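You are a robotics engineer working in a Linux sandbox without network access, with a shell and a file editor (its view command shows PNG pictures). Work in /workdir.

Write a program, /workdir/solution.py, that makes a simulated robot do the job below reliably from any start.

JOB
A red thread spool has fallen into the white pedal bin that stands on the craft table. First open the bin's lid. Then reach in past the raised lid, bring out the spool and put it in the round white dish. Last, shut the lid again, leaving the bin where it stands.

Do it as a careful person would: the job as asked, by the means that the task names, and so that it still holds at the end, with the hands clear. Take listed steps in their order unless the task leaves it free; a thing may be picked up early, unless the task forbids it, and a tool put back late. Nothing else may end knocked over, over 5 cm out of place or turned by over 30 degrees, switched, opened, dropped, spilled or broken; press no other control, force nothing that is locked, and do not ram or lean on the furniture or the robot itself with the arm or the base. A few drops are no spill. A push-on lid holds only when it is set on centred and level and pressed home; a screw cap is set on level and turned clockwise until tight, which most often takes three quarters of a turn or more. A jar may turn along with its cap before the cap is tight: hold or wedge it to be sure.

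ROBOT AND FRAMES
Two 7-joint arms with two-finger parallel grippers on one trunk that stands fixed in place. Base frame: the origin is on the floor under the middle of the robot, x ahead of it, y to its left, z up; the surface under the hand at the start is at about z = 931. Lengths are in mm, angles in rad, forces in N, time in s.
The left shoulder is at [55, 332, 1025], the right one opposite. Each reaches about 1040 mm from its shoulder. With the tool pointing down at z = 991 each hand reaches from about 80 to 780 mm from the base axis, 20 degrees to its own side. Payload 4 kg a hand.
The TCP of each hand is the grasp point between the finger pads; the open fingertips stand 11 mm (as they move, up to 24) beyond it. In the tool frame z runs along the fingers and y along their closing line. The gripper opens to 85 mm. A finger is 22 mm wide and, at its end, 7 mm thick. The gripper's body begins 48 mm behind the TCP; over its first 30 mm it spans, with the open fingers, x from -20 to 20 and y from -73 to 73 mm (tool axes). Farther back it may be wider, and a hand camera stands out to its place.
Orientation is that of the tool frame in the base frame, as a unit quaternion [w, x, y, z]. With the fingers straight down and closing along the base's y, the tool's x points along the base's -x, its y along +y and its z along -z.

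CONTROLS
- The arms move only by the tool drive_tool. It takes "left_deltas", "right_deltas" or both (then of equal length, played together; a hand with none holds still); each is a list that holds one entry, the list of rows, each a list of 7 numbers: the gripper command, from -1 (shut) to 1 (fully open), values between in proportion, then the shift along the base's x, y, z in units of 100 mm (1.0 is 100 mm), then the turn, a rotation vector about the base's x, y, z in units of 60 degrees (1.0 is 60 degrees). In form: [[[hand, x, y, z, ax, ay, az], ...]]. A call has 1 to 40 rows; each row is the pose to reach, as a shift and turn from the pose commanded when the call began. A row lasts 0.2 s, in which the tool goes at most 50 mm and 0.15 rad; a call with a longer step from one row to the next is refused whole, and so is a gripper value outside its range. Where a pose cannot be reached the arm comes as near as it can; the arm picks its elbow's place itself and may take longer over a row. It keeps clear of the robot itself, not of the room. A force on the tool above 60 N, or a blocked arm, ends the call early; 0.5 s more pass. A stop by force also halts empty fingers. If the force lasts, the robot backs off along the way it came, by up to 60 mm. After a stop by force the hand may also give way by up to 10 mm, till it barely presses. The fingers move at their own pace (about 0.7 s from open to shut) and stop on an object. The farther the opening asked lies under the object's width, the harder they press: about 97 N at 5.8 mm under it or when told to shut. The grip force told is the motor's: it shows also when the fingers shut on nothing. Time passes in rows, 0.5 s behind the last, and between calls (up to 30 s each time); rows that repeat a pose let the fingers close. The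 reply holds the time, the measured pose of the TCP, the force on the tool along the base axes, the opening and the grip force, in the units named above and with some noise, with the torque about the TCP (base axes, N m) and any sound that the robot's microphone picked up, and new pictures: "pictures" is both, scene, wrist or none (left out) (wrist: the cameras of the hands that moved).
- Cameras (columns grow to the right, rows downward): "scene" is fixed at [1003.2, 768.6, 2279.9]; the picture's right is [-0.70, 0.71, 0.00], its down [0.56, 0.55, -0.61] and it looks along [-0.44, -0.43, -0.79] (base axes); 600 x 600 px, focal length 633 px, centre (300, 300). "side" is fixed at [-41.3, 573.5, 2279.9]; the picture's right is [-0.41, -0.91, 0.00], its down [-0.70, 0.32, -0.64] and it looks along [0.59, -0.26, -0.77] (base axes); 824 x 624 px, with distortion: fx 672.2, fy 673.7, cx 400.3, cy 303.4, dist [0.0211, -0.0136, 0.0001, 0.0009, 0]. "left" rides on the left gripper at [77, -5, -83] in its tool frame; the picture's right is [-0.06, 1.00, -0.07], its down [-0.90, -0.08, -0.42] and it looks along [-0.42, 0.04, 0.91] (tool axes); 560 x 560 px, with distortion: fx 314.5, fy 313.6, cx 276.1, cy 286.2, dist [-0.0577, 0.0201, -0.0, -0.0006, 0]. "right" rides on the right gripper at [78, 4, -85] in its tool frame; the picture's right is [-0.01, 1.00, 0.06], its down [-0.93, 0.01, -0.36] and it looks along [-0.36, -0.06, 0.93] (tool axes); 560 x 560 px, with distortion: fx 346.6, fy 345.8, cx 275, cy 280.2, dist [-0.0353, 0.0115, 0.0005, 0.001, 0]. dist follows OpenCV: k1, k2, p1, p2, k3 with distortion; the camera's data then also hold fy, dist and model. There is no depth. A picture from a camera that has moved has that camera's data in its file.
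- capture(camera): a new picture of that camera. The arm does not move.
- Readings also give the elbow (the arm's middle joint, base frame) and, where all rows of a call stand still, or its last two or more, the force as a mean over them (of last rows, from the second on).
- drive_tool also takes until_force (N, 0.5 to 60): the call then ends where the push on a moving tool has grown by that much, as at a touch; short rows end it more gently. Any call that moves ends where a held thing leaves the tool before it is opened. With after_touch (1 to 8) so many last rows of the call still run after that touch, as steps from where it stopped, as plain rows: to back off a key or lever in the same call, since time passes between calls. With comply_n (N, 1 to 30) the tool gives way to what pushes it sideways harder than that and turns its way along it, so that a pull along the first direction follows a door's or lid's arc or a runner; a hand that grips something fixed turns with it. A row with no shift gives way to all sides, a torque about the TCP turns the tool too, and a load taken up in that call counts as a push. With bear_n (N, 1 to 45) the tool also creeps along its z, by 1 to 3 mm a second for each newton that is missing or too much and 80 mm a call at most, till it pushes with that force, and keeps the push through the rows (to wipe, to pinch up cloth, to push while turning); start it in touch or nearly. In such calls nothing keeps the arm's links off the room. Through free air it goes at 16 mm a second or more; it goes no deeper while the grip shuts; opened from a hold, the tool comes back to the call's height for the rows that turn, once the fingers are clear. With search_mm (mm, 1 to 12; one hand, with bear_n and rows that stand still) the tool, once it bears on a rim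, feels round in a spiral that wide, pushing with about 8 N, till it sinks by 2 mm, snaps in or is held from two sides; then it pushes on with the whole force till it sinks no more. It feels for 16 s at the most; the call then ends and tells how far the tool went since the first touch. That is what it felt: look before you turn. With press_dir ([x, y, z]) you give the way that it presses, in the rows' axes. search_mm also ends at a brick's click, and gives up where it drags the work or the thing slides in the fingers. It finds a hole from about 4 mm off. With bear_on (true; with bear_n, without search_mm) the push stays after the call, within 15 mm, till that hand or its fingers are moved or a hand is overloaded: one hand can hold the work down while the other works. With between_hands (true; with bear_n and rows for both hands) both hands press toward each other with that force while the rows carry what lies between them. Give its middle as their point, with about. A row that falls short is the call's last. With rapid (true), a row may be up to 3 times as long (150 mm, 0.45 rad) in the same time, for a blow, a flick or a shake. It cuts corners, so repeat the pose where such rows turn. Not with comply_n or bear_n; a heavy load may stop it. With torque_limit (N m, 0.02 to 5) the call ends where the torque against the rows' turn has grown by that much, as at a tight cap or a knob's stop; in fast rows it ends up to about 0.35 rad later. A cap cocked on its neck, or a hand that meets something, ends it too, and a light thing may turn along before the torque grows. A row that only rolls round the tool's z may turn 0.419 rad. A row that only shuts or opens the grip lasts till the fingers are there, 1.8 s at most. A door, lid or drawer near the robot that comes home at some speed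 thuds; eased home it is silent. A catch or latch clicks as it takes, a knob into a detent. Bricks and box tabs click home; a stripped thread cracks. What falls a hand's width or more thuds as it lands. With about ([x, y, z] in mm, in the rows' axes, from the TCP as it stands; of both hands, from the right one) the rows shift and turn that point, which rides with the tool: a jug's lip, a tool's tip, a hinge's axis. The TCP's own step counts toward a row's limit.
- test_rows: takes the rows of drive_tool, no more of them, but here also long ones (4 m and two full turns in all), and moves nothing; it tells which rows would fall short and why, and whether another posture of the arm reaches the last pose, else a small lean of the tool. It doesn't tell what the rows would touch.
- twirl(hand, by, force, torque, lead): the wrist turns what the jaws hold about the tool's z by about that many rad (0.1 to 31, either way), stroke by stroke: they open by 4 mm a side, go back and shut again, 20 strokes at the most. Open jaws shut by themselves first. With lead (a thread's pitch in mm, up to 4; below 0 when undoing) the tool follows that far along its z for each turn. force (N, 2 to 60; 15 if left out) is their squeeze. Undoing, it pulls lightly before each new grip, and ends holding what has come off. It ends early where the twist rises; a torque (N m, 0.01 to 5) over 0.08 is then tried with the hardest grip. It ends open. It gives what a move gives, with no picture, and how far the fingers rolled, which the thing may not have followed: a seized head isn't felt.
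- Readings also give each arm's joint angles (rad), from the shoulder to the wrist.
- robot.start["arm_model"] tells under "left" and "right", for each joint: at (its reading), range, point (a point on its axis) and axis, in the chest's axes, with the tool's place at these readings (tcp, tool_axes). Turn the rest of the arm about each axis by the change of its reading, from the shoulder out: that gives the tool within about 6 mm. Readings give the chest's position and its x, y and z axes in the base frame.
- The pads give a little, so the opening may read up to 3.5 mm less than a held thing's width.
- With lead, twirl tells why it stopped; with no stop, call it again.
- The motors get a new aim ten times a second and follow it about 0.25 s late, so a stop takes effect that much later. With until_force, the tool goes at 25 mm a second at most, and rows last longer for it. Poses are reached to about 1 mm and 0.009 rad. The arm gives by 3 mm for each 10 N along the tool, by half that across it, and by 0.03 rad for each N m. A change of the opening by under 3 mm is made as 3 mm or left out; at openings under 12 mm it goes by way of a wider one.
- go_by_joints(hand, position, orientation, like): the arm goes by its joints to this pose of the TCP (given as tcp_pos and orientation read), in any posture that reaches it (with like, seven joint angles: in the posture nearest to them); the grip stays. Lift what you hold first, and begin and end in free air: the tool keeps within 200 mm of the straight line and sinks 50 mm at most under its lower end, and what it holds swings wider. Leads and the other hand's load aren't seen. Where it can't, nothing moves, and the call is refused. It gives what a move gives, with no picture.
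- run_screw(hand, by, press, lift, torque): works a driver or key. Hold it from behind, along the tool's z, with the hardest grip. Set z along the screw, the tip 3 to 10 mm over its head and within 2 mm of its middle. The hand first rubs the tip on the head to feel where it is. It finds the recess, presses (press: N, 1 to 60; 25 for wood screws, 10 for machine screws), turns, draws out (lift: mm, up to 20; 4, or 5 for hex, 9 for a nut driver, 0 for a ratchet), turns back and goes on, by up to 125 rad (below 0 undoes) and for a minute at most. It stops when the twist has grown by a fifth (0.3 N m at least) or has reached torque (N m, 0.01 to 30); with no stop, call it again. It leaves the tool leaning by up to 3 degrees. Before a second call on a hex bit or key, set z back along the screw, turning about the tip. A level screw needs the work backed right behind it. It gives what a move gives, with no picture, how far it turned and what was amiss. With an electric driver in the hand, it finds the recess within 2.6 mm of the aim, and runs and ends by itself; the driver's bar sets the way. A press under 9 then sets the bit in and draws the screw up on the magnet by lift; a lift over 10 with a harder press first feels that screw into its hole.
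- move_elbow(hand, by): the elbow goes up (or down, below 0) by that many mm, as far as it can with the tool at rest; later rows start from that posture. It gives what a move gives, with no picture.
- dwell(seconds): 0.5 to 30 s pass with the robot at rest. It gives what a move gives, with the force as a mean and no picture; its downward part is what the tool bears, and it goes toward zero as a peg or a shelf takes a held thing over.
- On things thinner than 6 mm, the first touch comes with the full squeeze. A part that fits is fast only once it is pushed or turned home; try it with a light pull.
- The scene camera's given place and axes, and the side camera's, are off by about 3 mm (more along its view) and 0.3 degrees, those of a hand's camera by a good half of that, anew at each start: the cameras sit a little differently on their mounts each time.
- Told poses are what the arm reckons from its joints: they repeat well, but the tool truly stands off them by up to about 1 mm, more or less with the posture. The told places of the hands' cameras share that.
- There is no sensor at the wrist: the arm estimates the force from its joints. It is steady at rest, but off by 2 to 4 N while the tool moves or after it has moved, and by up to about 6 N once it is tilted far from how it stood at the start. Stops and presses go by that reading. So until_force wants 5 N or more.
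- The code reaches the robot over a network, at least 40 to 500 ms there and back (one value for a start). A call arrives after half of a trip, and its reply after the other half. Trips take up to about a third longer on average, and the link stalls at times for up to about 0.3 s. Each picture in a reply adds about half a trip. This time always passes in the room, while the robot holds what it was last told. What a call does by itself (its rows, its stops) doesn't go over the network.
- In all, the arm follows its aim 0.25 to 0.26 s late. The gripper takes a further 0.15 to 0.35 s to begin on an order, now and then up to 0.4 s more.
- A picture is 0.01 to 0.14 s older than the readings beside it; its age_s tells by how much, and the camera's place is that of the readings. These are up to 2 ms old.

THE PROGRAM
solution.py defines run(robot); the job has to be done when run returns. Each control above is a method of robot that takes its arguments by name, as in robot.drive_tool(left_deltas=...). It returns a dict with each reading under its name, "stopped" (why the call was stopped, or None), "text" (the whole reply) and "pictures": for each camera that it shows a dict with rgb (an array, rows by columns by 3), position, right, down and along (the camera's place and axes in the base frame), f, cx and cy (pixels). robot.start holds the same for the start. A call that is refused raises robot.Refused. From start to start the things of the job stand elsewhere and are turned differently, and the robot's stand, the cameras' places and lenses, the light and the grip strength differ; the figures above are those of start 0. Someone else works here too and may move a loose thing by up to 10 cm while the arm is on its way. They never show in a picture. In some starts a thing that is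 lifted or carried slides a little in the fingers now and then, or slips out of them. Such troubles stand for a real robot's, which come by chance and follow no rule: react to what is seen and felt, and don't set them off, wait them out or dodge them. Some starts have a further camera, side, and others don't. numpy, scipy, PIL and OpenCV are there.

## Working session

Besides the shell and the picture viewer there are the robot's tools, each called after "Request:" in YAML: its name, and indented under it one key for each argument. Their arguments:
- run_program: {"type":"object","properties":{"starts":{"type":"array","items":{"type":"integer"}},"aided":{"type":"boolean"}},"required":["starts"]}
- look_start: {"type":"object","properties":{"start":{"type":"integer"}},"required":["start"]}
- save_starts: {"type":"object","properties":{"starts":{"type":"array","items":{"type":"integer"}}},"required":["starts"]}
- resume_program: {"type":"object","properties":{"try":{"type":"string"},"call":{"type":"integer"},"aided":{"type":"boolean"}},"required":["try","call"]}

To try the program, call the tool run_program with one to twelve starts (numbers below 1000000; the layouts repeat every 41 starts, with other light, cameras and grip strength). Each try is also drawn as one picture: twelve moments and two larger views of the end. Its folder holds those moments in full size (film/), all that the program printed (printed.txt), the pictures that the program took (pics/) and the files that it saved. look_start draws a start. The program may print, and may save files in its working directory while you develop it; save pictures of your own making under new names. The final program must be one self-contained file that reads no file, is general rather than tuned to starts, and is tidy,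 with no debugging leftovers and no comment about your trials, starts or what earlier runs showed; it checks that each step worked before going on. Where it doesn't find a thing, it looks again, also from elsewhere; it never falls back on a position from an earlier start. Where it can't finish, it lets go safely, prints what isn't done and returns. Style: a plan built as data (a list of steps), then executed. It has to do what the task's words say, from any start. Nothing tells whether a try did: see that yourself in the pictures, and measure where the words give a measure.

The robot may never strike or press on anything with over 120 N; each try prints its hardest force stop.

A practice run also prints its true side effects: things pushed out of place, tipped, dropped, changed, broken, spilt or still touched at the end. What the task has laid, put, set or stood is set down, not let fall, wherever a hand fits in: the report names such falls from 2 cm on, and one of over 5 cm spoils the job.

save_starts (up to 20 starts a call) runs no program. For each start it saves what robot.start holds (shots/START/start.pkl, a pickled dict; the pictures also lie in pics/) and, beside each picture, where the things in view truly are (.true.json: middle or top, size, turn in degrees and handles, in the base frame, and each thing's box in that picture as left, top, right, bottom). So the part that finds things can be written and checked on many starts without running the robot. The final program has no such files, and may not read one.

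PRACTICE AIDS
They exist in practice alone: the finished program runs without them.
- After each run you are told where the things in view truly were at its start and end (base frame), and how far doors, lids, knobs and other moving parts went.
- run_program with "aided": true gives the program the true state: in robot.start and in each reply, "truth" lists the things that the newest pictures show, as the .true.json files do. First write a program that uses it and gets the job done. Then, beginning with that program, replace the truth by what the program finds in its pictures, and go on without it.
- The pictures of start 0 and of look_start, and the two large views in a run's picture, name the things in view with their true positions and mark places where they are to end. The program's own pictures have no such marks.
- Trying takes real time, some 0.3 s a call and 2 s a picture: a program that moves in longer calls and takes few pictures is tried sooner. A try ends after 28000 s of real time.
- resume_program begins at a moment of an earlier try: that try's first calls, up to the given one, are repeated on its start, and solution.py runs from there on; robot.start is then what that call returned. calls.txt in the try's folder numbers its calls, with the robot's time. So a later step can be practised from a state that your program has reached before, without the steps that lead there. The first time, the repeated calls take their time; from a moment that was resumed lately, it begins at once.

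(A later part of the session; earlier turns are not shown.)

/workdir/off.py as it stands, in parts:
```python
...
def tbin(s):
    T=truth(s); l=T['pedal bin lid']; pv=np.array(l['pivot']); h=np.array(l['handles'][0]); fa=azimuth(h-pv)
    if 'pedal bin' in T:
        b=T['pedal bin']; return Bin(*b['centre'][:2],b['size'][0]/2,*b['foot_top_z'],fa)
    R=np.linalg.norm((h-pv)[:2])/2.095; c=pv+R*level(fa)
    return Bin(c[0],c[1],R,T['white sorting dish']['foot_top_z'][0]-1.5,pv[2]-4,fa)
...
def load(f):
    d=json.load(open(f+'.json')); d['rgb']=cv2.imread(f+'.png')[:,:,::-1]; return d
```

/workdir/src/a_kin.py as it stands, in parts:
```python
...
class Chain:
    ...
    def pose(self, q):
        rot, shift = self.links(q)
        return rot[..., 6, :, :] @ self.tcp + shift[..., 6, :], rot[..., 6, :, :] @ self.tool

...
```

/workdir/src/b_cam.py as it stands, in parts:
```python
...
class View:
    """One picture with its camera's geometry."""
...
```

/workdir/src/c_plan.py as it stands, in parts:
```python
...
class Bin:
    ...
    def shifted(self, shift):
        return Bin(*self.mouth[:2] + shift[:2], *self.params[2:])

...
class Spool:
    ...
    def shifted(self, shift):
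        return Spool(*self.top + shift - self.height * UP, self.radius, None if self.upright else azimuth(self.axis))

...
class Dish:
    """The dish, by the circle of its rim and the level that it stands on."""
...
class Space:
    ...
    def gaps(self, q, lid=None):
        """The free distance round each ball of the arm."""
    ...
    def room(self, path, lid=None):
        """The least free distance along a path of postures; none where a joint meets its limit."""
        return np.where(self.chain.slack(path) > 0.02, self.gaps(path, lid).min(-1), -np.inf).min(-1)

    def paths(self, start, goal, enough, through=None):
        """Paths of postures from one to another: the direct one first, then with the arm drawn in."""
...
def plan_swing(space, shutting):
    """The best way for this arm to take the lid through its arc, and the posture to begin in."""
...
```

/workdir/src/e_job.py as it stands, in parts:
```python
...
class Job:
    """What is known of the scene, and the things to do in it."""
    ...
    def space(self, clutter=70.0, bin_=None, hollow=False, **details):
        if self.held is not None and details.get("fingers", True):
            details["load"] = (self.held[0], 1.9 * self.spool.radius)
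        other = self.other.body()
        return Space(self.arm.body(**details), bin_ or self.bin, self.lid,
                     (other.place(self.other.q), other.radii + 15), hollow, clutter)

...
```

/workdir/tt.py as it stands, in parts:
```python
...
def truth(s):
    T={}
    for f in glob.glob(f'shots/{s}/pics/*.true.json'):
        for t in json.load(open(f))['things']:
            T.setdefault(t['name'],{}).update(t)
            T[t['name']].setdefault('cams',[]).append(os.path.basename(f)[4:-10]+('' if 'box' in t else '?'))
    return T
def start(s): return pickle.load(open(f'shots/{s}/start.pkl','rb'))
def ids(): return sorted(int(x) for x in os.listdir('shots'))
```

```bash
cd /workdir && cat exp/common.py exp/e6.py off.py tt.py mk.sh mont.py
```

```text
# ---- aided helpers
import pickle, json
class Spy:
    """wraps robot: keeps truth, prints calls"""
    def __init__(s, robot, verbose=True):
        s.r=robot; s.start=robot.start; s.Refused=robot.Refused; s.T={}; s.verbose=verbose; s.note(robot.start); s.n=0; s.log=[]; s.shots=[]; s.tag=''
    def note(s,o):
        t=o.get('truth') or []
        if isinstance(t,dict): t=t.get('things',t)
        for x in t: s.T[x['name']]=x
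        return o
    def save(s):
        open('log.txt','w').write('\n'.join(s.log)); pickle.dump(s.shots,open('shots.pkl','wb'))
    def __getattr__(s,name):
        f=getattr(s.r,name)
        def g(**k):
            try: o=s.note(f(**k))
            except s.Refused as e:
                s.log.append(f"{name} REFUSED {str(e)[:80]} {np.round(k.get('like',0),2)}"); raise
            s.n+=1
            h=k.get('hand') or ('left' if 'left_deltas' in k else 'right' if 'right_deltas' in k else None)
            if name=='capture':
                s.shots.append((s.tag,k['camera'],json.loads(json.dumps(s.T)),{x:o[x] for x in o if x not in('pictures','truth','text')})); s.log.append(f'{s.n} capture {k["camera"]} {s.tag}')
            if h:
                rows=k.get(h+'_deltas'); hd=[l for l in o['text'].split('\n') if 'heard' in l] or ''
                s.log.append(' '.join(map(str,(s.n,name[:5],h[0],len(rows[0]) if rows else '', 't',o['time'],np.round(o[h+'_tcp_pos']),'F',o[h+'_ft_force'],'w',o[h+'_width'],'q',np.round(o[h+'_joint angles'],2),o['stopped'] or '',hd))))
                if s.verbose: print(s.log[-1])
            return o
        return g
def true_bin(T):
    l=T['pedal bin lid']; pv=np.array(l['pivot']); ax=np.array(l['axis']); h=np.array(l['handles'][0]); fa=azimuth(h-pv)
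    if 'pedal bin' in T:
        b=T['pedal bin']; return Bin(*b['centre'][:2],b['size'][0]/2,*b['foot_top_z'],azimuth(np.array(b['centre'])-pv) if l['now']>20 else fa)
    R=np.linalg.norm((h-pv)[:2])/2.095; c=pv+R*level(fa)
    return Bin(c[0],c[1],R,T['white sorting dish']['foot_top_z'][0]-1.5,pv[2]-4,fa)
np.set_printoptions(suppress=True,precision=2,linewidth=170)

class Aided(Job):
    def tb(s):
        T=s.robot.T; l=T['pedal bin lid']; B=s.bin
        f=np.cross(unit(l['axis']),UP); f=f*np.sign(f@level(B.facing))
        if abs(wrap(azimuth(f)-B.facing))<0.012: f=level(B.facing)
        c=np.array(l['pivot'])+B.radius*f
        s.bin=Bin(c[0],c[1],B.radius,B.foot,B.top,azimuth(f)); s.lid=np.radians(l['now'])
    def td(s):
        d=s.robot.T['white sorting dish']; s.dish=Dish(*d['centre'][:2],d['size'][0]/2,d['foot_top_z'][1],d['foot_top_z'][0])
    def measure_bin(s):
        B=s.bin; tw=s.toward(B.mouth); s.robot.tag='lid'
        s.look_at(B.mouth+0.35*B.radius*(UP-level(B.facing)),420,tw,0.45); s.robot.capture(camera='scene'); s.tb()
    def bin_stayed(s): s.robot.tag='standoff'; s.arm.look(); s.robot.capture(camera='scene'); return True
    def measure_dish(s):
        s.robot.tag='dish'; s.look_at(s.dish.rim,330,s.toward(s.dish.rim),1.0); s.td()
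    def dish_stayed(s):
        d=s.dish; s.robot.tag='overdish'; s.arm.look(); s.td(); return np.linalg.norm(d.rim-s.dish.rim)<8
    def look_inside(s,near=None):
        s.robot.tag='near' if near else 'hover'; s.arm.look(); s.robot.tag='x'; s.robot.capture(camera='scene'); s.tb()
        t=s.robot.T['thread spool']
        if np.linalg.norm((t['centre']-s.bin.mouth)[:2])>s.bin.radius: return None
        return Spool(*t['centre'][:2],t['foot_top_z'][0],t['size'][2]/3.06)
def run(robot):
    robot=Spy(robot,False); T=robot.T
    j=Aided(robot); B=j.bin=true_bin(T); j.home=B.mouth; j.td()
    j.arm,j.other=sorted((j.arm,j.other),key=lambda a:np.linalg.norm((a.chain.shoulder-B.mouth)[:2]))
    robot.tag='bin'
    j.look_at(B.mouth-100*UP,420,j.toward(B.mouth),0.6); j.look_at(B.mouth+0.4*B.radius*level(B.facing)-30*UP,350,B.facing+np.pi,1.0)
    try:
        for f in (j.open_lid,j.fetch_spool,j.put_spool,j.measure_dish,j.restore_bin,j.shut_lid):
            f(); robot.log.append('--- '+f.__name__)
            if f==j.fetch_spool: print('held',j.held and j.held[0],j.arm.width,'bin',(j.bin.mouth-j.home)[:2])
    except Failed as e: print('FAILED',f.__name__,e)
    print('spool tilt',T['thread spool']['tilt'])
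    robot.save()
import os
os.environ['OMP_NUM_THREADS']=os.environ['OPENBLAS_NUM_THREADS']='1'
import glob,time,json
for _f in sorted(glob.glob('src/*.py')): exec(compile(open(_f).read(),_f,'exec'))
from tt import truth,start,ids
np.set_printoptions(suppress=True,precision=2,linewidth=170)
def tbin(s):
    T=truth(s); l=T['pedal bin lid']; pv=np.array(l['pivot']); h=np.array(l['handles'][0]); fa=azimuth(h-pv)
    if 'pedal bin' in T:
        b=T['pedal bin']; return Bin(*b['centre'][:2],b['size'][0]/2,*b['foot_top_z'],fa)
    R=np.linalg.norm((h-pv)[:2])/2.095; c=pv+R*level(fa)
    return Bin(c[0],c[1],R,T['white sorting dish']['foot_top_z'][0]-1.5,pv[2]-4,fa)
def chains(S): return {h:Chain(S['arm_model'][h],np.array(S['chest position'])) for h in HANDS}
def load(f):
    d=json.load(open(f+'.json')); d['rgb']=cv2.imread(f+'.png')[:,:,::-1]; return d
import json,glob,pickle,os,numpy as np
def truth(s):
    T={}
    for f in glob.glob(f'shots/{s}/pics/*.true.json'):
        for t in json.load(open(f))['things']:
            T.setdefault(t['name'],{}).update(t)
            T[t['name']].setdefault('cams',[]).append(os.path.basename(f)[4:-10]+('' if 'box' in t else '?'))
    return T
def start(s): return pickle.load(open(f'shots/{s}/start.pkl','rb'))
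def ids(): return sorted(int(x) for x in os.listdir('shots'))
#!/bin/bash
# mk.sh [exp files...]
cat src/*.py "$@" > solution.py
import sys,cv2,numpy as np
out,n,sz,*fs=sys.argv[1:]; n=int(n);sz=int(sz)
ims=[]
for f in fs:
    im=cv2.imread(f); k=sz/max(im.shape[:2]); im=cv2.resize(im,None,fx=k,fy=k,interpolation=cv2.INTER_AREA if k<1 else cv2.INTER_CUBIC)
    c=np.zeros((sz,sz,3),np.uint8); c[:im.shape[0],:im.shape[1]]=im[:sz,:sz]
    p=f.split('/'); cv2.putText(c,(p[1] if len(p)>2 else '')+' '+p[-1][:-4],(3,14),0,0.45,(0,255,255),1); ims.append(c)
while len(ims)%n: ims.append(ims[0]*0)
cv2.imwrite(out,np.vstack([np.hstack(ims[i:i+n]) for i in range(0,len(ims),n)]))
```

```bash
cd /workdir && ls runs | tail -8 && tail -30 runs/022_start21/log.txt && ls runs/022_start21 runs/022_start21/pics | head -100
```

```text
019_start22
020_start22
021_start21
021_start22
021_start4
022_start12
022_start21
022_start4
52 drive l 11 t 147.8 [ 866.  180. 1107.] F [0.5, 0.0, 1.2] w 44.1 q [ 0.24  0.93  0.02  0.38  0.13  1.22 -0.24]  
--- put_spool
53 go_by l  t 151.9 [ 759.  192. 1180.] F [2.6, -0.9, 2.0] w 44.1 q [ 0.4   0.42  0.02  1.35  0.85  0.64 -1.36]  
54 capture left dish
--- measure_dish
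55 drive l 1 t 153.5 [ 759.  192. 1179.] F [2.7, -0.8, 2.0] w 48.0 q [ 0.4   0.42  0.02  1.35  0.85  0.64 -1.36]  
56 go_by l  t 157.7 [ 536.  476. 1419.] F [1.4, -2.6, 1.9] w 48.0 q [-0.05 -0.06  0.08  1.13  0.29  1.16 -0.43]  
57 go_by l  t 159.8 [ 391.  467. 1448.] F [1.1, -0.1, 2.0] w 48.0 q [-0.38 -0.26  0.01  1.08  0.    1.45  0.  ]  
58 drive l 22 t 170.8 [ 382.  462. 1198.] F [0.7, 1.1, 0.2] w 48.0 q [-0.37  0.08  0.03  1.29 -0.    1.74  0.01]  
59 capture left hover
60 capture scene x
61 drive l 19 t 176.7 [ 419.  477. 1095.] F [0.7, 0.0, -0.3] w 48.0 q [-0.27  0.13  0.13  1.56 -0.01  1.39 -1.5 ]  
62 drive l 1 t 178.2 [ 419.  477. 1095.] F [0.7, 0.0, -0.3] w 85.0 q [-0.27  0.13  0.13  1.56 -0.01  1.39 -1.5 ]  
63 drive l 39 t 186.6 [ 562.  527. 1097.] F [-8.3, -3.0, 3.1] w 83.9 q [-0.31  0.5   0.12  1.04 -0.05  1.53 -1.49]  
64 drive l 6 t 188.5 [ 543.  521. 1095.] F [3.7, -1.0, -0.9] w 84.6 q [-0.3   0.46  0.12  1.11 -0.05  1.52 -1.49]  
65 drive l 1 t 190.0 [ 543.  521. 1095.] F [3.9, -1.0, -0.9] w 48.0 q [-0.3   0.46  0.12  1.11 -0.05  1.52 -1.49]  
66 drive l 20 t 195.9 [ 508.  508. 1197.] F [1.5, -3.0, -0.4] w 48.0 q [-0.45  0.43 -0.15  0.83  0.07  1.86 -0.04]  
67 capture left hover
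68 capture scene x
69 drive l 23 t 208.1 [ 489.  504. 1448.] F [-0.2, -0.6, -0.1] w 48.0 q [-0.47  0.15 -0.13  0.54  0.04  1.74 -0.02]  
go_by_joints REFUSED it found no way there; nothing moved [ 1.1  -0.57  0.    1.77  1.6   1.79 -1.67]
70 go_by l  t 210.4 [ 425.  448. 1419.] F [2.8, 1.6, 0.5] w 48.0 q [-0.22 -0.02 -0.23  0.84  0.42  1.76 -0.42]  
71 go_by l  t 212.6 [ 362.  442. 1419.] F [2.9, -0.3, 1.3] w 48.0 q [ 0.28 -0.21 -0.09  1.16  0.81  1.76 -0.84]  
72 go_by l  t 214.6 [ 329.  460. 1443.] F [1.3, -1.4, 0.8] w 48.0 q [ 0.64 -0.39 -0.06  1.46  1.18  1.74 -1.25]  
go_by_joints REFUSED it found no way there; nothing moved [ 1.1  -0.57  0.    1.77  1.6   1.79 -1.67]
73 drive l 5 t 216.4 [ 329.  465. 1476.] F [-0.3, -1.8, 0.9] w 48.0 q [ 0.65 -0.58 -0.1   1.76  1.41  1.47 -1.65]  
74 capture left lid
75 capture scene lid
--- restore_bin
76 drive l 1 t 218.8 [ 329.  464. 1476.] F [-0.2, -2.0, 1.0] w 51.9 q [ 0.65 -0.57 -0.1   1.76  1.41  1.47 -1.65]  runs/022_start21:
calls.txt
film
film.png
log.txt
pics
printed.txt
shots.pkl
solution.py

runs/022_start21/pics:
000_left.json
000_left.png
000_right.json
000_right.png
000_scene.json
000_scene.png
000_side.json
000_side.png
003_left.json
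003_left.png
006_left.json
006_left.png
011_left.json
011_left.png
012_scene.json
012_scene.png
022_left.json
022_left.png
023_scene.json
023_scene.png
030_left.json
030_left.png
031_scene.json
031_scene.png
043_left.json
043_left.png
044_scene.json
044_scene.png
048_left.json
048_left.png
049_scene.json
049_scene.png
061_left.json
061_left.png
064_left.json
064_left.png
071_left.json
071_left.png
078_left.json
078_left.png
079_scene.json
079_scene.png
087_left.json
087_left.png
088_scene.json
088_scene.png
097_left.json
097_left.png
098_scene.json
098_scene.png
```

```bash
cd /workdir && cat > t1.py <<'E'
from off import *
for s in ids():
    S=start(s); B=tbin(s); T=truth(s); d=T['white sorting dish']
    v=View(S['pictures']['scene'])
    print(s,B.params.round(1),'H/R %.2f'%(B.height/B.radius),'tcp-foot',round(S['left_tcp_pos'][2]-B.foot),round(S['right_tcp_pos'][2]-B.foot),list(S['pictures'])[3:],v.eye.round(),v.focal[0].round(),'px/R %.0f'%(v.focal[0]*B.radius/np.linalg.norm(B.mouth-v.eye)))
print([k for k in S]); print(S['text'][:1500])
names=set()
for s in ids(): names|=set(truth(s))
print(names)
E
python3 t1.py; python3 mont.py /tmp/m.png 5 400 shots/{0,1,2,3,4,5,6,7,8,9,10,11,12,13,14}/pics/000_scene.png
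```

```text
0 [ 527.   543.   140.5  931.  1309.    -2.1] H/R 2.69 tcp-foot 198 198 ['side'] [1003.  769. 2280.] 633.0 px/R 81
1 [ 625.   271.   137.5  847.  1199.    -2.5] H/R 2.56 tcp-foot 283 282 ['side'] [1007.  490. 2100.] 653.0 px/R 90
2 [ 602.   437.   126.   874.  1216.    -1.7] H/R 2.71 tcp-foot 255 255 ['side'] [ 981.  620. 2167.] 713.0 px/R 86
3 [ 654.  -133.   125.   797.  1137.    -2.5] H/R 2.72 tcp-foot 332 332 ['side'] [1160. -282. 2072.] 630.0 px/R 73
4 [ 667.   105.   125.   964.  1319.    -2.1] H/R 2.84 tcp-foot 165 165 ['side'] [ 926.  696. 2054.] 710.0 px/R 91
5 [ 602.   301.   118.   781.  1080.    -2.3] H/R 2.53 tcp-foot 348 348 ['side'] [1288.  478. 1736.] 516.0 px/R 63
6 [ 615.   312.   118.   811.  1144.    -2.1] H/R 2.82 tcp-foot 319 318 ['side'] [ 710.  642. 2021.] 718.0 px/R 90
7 [ 621.   325.   123.5  871.  1216.    -1.9] H/R 2.79 tcp-foot 258 258 ['side'] [ 779.  654. 2108.] 780.0 px/R 100
8 [ 598.   364.   122.5  858.  1208.    -2.1] H/R 2.86 tcp-foot 271 271 ['side'] [ 789.  899. 1853.] 663.0 px/R 95
9 [ 667.  -236.   115.   788.  1086.     3.1] H/R 2.59 tcp-foot 341 341 ['side'] [ 945. -650. 2068.] 591.0 px/R 62
10 [ 608.   327.   126.5  872.  1215.    -2. ] H/R 2.71 tcp-foot 257 257 ['side'] [1330.  121. 2063.] 508.0 px/R 57
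11 [ 590.   359.   129.   940.  1300.    -1.9] H/R 2.79 tcp-foot 189 189 ['side'] [ 885. -813. 1905.] 553.0 px/R 53
12 [ 626.   298.   111.5  810.  1131.    -1.9] H/R 2.88 tcp-foot 319 319 ['side'] [1140.  545. 1906.] 652.0 px/R 76
13 [ 438.   693.   130.5  997.  1359.    -2.3] H/R 2.77 tcp-foot 132 132 ['side'] [ 965. 1033. 2142.] 621.0 px/R 81
14 [ 691.  -234.   114.5  784.  1093.    -2.9] H/R 2.70 tcp-foot 346 345 ['side'] [1248. -316. 2040.] 686.0 px/R 71
15 [ 559.   375.   129.5  810.  1139.    -2.2] H/R 2.54 tcp-foot 319 319 ['side'] [ 689.  654. 2083.] 744.0 px/R 97
16 [ 380.   657.   133.5  938.  1312.    -2. ] H/R 2.80 tcp-foot 192 192 ['side'] [-170.  834. 2082.] 514.0 px/R 71
17 [ 604.   409.   118.   876.  1241.    -2.1] H/R 3.09 tcp-foot 253 253 ['side'] [ 700.  938. 1907.] 695.0 px/R 96
18 [ 712.  -112.   124.   855.  1203.    -2.6] H/R 2.81 tcp-foot 274 274 ['side'] [ 953. -643. 2129.] 518.0 px/R 59
19 [ 634.   282.   122.   950.  1295.    -2.4] H/R 2.83 tcp-foot 179 180 ['side'] [ 649.  688. 2152.] 639.0 px/R 82
20 [ 560.   487.   137.5  930.  1304.    -2.3] H/R 2.72 tcp-foot 200 199 ['side'] [ 856.  792. 2236.] 776.0 px/R 104
21 [ 517.   511.   128.5  971.  1358.    -1.8] H/R 3.01 tcp-foot 158 158 ['side'] [ 521.  886. 2331.] 773.0 px/R 95
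22 [ 699.  -200.   126.5  906.  1282.     3. ] H/R 2.97 tcp-foot 223 224 ['side'] [1309. -178. 2274.] 560.0 px/R 61
23 [ 565.   372.   136.5  852.  1180.    -2.4] H/R 2.40 tcp-foot 278 277 ['side'] [ 709.  843. 1948.] 680.0 px/R 102
24 [ 526.   641.   138.5  972.  1343.    -2.2] H/R 2.68 tcp-foot 157 157 ['side'] [ 657. 1164. 2051.] 640.0 px/R 100
25 [ 679.   313.   125.5  771.  1074.    -2.2] H/R 2.41 tcp-foot 358 359 ['side'] [1026. 1033. 2013.] 824.0 px/R 84
26 [ 532.   563.   124.5 1007.  1376.    -2.2] H/R 2.96 tcp-foot 122 123 ['side'] [-143.  456. 2348.] 514.0 px/R 54
27 [ 636.   334.   115.5  776.  1071.    -2.2] H/R 2.55 tcp-foot 353 353 ['side'] [ 954.  630. 1907.] 685.0 px/R 84
28 [ 607.   444.   113.5  780.  1105.    -2.3] H/R 2.86 tcp-foot 349 349 ['side'] [1055.  580. 2007.] 638.0 px/R 71
29 [ 557.5  415.   123.5  783.5 1098.    -1.9] H/R 2.55 tcp-foot 346 346 ['side'] [1137.  560. 2013.] 596.0 px/R 67
['stopped', 'text', 'time', 'left_tcp_pos', 'left_orientation', 'left_ft_force', 'left_torque', 'left_width', 'left_grip_force', 'left_joint angles', 'left_elbow', 'right_tcp_pos', 'right_orientation', 'right_ft_force', 'right_torque', 'right_width', 'right_grip_force', 'right_joint angles', 'right_elbow', 'chest position', 'chest axes', 'pictures', 'arm_model']
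time: 0.0
left_tcp_pos: [173.6, 655.6, 1129.4]
left_orientation: [0.0, 0.0, 1.0, 0.0]
left_ft_force: [0.0, 0.0, 0.0]
left_torque: [0.0, 0.0, 0.0]
left_width: 85.2
left_grip_force: 0.1
left_joint angles: [-1.103, 0.07, 0.148, 1.52, -0.01, 1.553, -1.89]
left_elbow: [69.0, 359.0, 1443.9]
right_tcp_pos: [373.1, -335.6, 1129.1]
right_orientation: [0.0, 0.0, 1.0, -0.001]
right_ft_force: [0.0, 0.0, 0.0]
right_torque: [0.0, 0.0, 0.0]
right_width: 85.2
right_grip_force: 0.1
right_joint angles: [2.04, -0.733, 1.047, 1.62, 0.653, 1.874, 2.238]
right_elbow: [192.9, -574.0, 1340.9]
chest position: [0.0, -0.2, 1024.7]
chest axes: [[1.0, 0.0, 0.0], [0.0, 1.0, 0.0], [0.0, 0.0, 1.0]]
{'hello stamp', 'pedal bin', 'white sorting dish', 'embossing heat tool', 'clear piercing ruler', 'black ink pad', 'foam-taped card layer', 'grey powdered gift tag', 'black fine-liner pen', 'thanks stamp', 'pedal', 'pedal bin lid', 'black ink pad lid', 'heat tool switch', 'watercolour card', 'brown powdered gift tag'}
```

View /tmp/m.png

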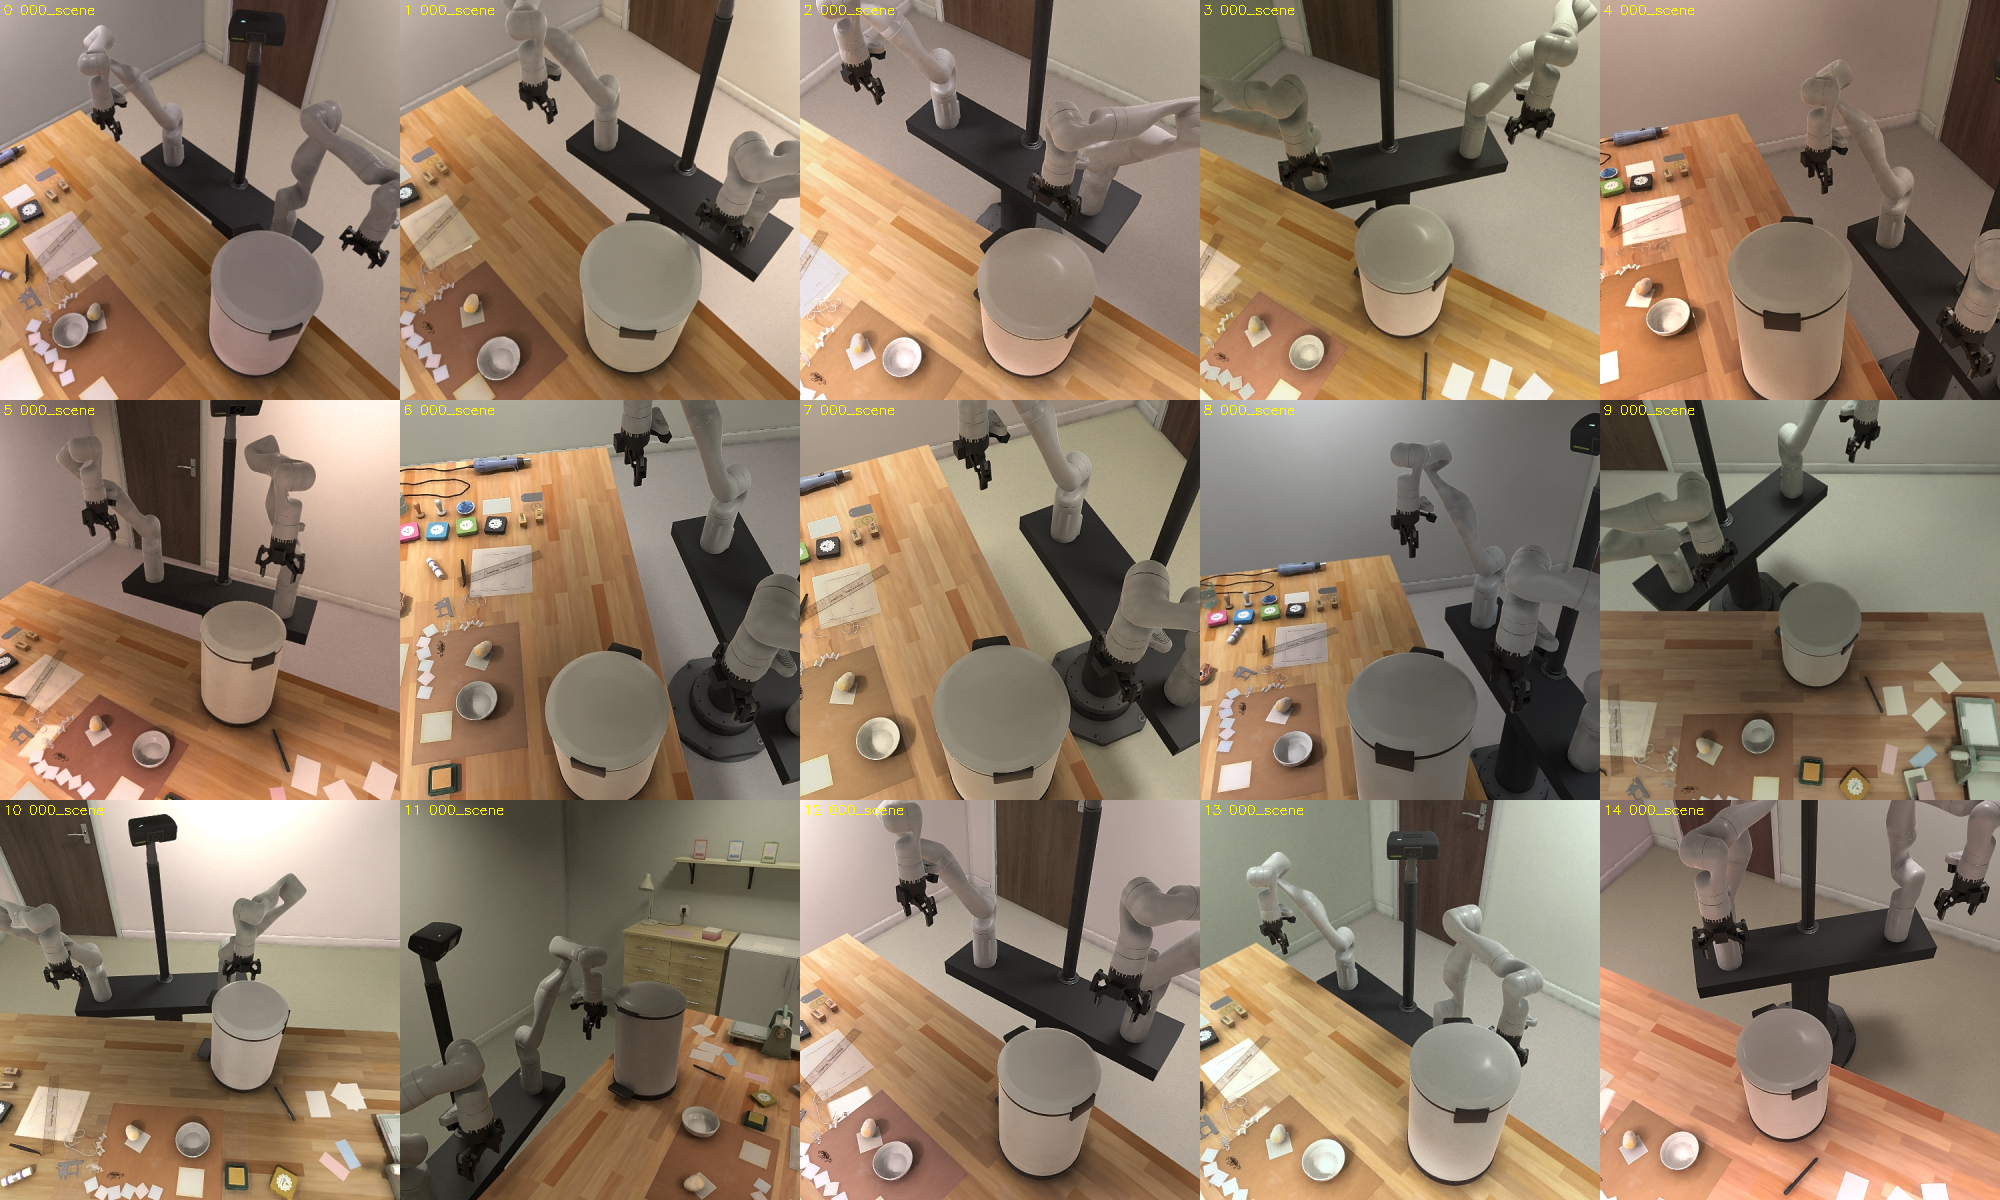

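```bash
cd /workdir && cat >> off.py <<'E'
class FakeRobot:
    def __init__(s,S): s.start=S
def job_at(s):
    S=start(s); j=Job(FakeRobot(S)); B=j.bin=tbin(s); j.home=B.mouth
    d=truth(s)['white sorting dish']; j.dish=Dish(*d['centre'][:2],d['size'][0]/2,d['foot_top_z'][1],d['foot_top_z'][0])
    j.arm,j.other=sorted((j.arm,j.other),key=lambda a:np.linalg.norm((a.chain.shoulder-B.mouth)[:2]))
    return j
E
cat > t1.py <<'E'
from off import *
j=job_at(21); j.bin=j.bin.shifted(np.array([-7,4,0])); j.lid=np.radians(94)
j.arm.q=np.array([0.65,-0.57,-0.1,1.76,1.41,1.47,-1.65]); j.arm.width=52
t=time.time()
sw,q=plan_swing(j.space(0.0,opening=60.0,fingers=False),True); print(time.time()-t,q,[float(x[0]) for x in sw.style],j.arm.chain.pose(q))
sp=j.space(); print(sp.gaps(j.arm.q).min(),sp.gaps(q).min(),sp.bounds)
for p in sp.paths(j.arm.q,q,45.): print(sp.room(p),sp.gaps(p).min(-1).round(),time.time()-t)
E
python3 t1.py
```

```text
1.096144676208496 [-1.47  0.35  0.    0.56 -1.5   1.63 -2.29] [0.6981317007977318, 0.6981317007977318, 0.7853981633974483, 0.13962634015954636, 1.0, 52.0] (array([ 407.26,  687.36, 1584.41]), array([[-0.1 ,  0.1 ,  0.99],
       [-0.05,  0.99, -0.1 ],
       [-0.99, -0.06, -0.1 ]]))
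109.10479191934405 29.510554288568258 [[-2.93  2.93]
 [-2.08  2.08]
 [-2.93  2.93]
 [ 0.3   2.41]
 [-2.93  2.93]
 [ 0.4   1.92]
 [-2.93  2.93]]
17.636572798649794 [109. 102.  95.  90.  85.  80.  77.  75.  72.  68.  64.  60.  57.  54.  52.  50.  48.  46.  45.  44.  43.  43.  43.  42.  42.  42.  42.  42.  41.  41.  42.  42.  43.
  44.  46.  44.  43.  42.  42.  42.  44.  46.  50.  54.  59.  64.  71.  77.  83.  90.  92.  94.  96.  99. 102. 105. 101.  93.  85.  77.  71.  66.  60.  53.  46.  42.
  39.  40.  36.  30.  18.  30.] 1.3189635276794434
19.246322992118408 [109. 103.  97.  92.  87.  83.  79.  75.  72.  69.  66.  64.  61.  59.  57.  55.  52.  50.  48.  47.  45.  44.  43.  42.  42.  41.  41.  41.  42.  42.  42.  42.  42.
  42.  42.  43.  43.  44.  46.  47.  50.  53.  57.  61.  65.  70.  75.  80.  86.  91.  98. 101.  97.  92.  87.  82.  77.  71.  66.  62.  57.  53.  48.  44.  41.  40.
  39.  41.  34.  31.  19.  30.] 1.4971528053283691
16.79691422803795 [109.  94.  84.  80.  74.  67.  61.  55.  50.  46.  43.  41.  41.  41.  41.  42.  42.  43.  43.  44.  44.  44.  44.  44.  43.  43.  43.  43.  43.  42.  42.  41.  41.
  40.  40.  39.  40.  40.  41.  43.  47.  51.  57.  62.  63.  65.  68.  73.  78.  85.  90.  92.  95.  98. 101. 105. 108. 106.  98.  89.  81.  74.  69.  61.  53.  46.
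  42.  41.  38.  32.  17.  30.] 1.7844502925872803
```

```bash
cd /workdir && python3 - <<'E'
import pickle,glob
for r in ('022_start12','022_start21'):
    sh=pickle.load(open(f'runs/{r}/shots.pkl','rb')); fs=[f for f in sorted(glob.glob(f'runs/{r}/pics/*.png')) if '/000_' not in f]
    print([(t[0],f[-12:]) for t,f in zip(sh,fs)])
E
python3 mont.py /tmp/m.png 4 480 $(ls runs/022_start12/pics/*_left.png | tail -n +2)
```

```text
[('bin', '003_left.png'), ('bin', '006_left.png'), ('standoff', '011_left.png'), ('standoff', '12_scene.png'), ('lid', '023_left.png'), ('lid', '24_scene.png'), ('hover', '031_left.png'), ('x', '32_scene.png'), ('near', '035_left.png'), ('x', '36_scene.png'), ('hover', '040_left.png'), ('x', '41_scene.png'), ('near', '045_left.png'), ('x', '46_scene.png'), ('dish', '060_left.png'), ('overdish', '062_left.png'), ('dish', '070_left.png'), ('lid', '079_left.png'), ('lid', '80_scene.png'), ('standoff', '086_left.png'), ('standoff', '87_scene.png'), ('lid', '104_left.png'), ('lid', '05_scene.png')]
[('bin', '003_left.png'), ('bin', '006_left.png'), ('standoff', '011_left.png'), ('standoff', '12_scene.png'), ('lid', '022_left.png'), ('lid', '23_scene.png'), ('hover', '030_left.png'), ('x', '31_scene.png'), ('hover', '043_left.png'), ('x', '44_scene.png'), ('near', '048_left.png'), ('x', '49_scene.png'), ('dish', '061_left.png'), ('overdish', '064_left.png'), ('dish', '071_left.png'), ('hover', '078_left.png'), ('x', '79_scene.png'), ('hover', '087_left.png'), ('x', '88_scene.png'), ('lid', '097_left.png'), ('lid', '98_scene.png')]
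```

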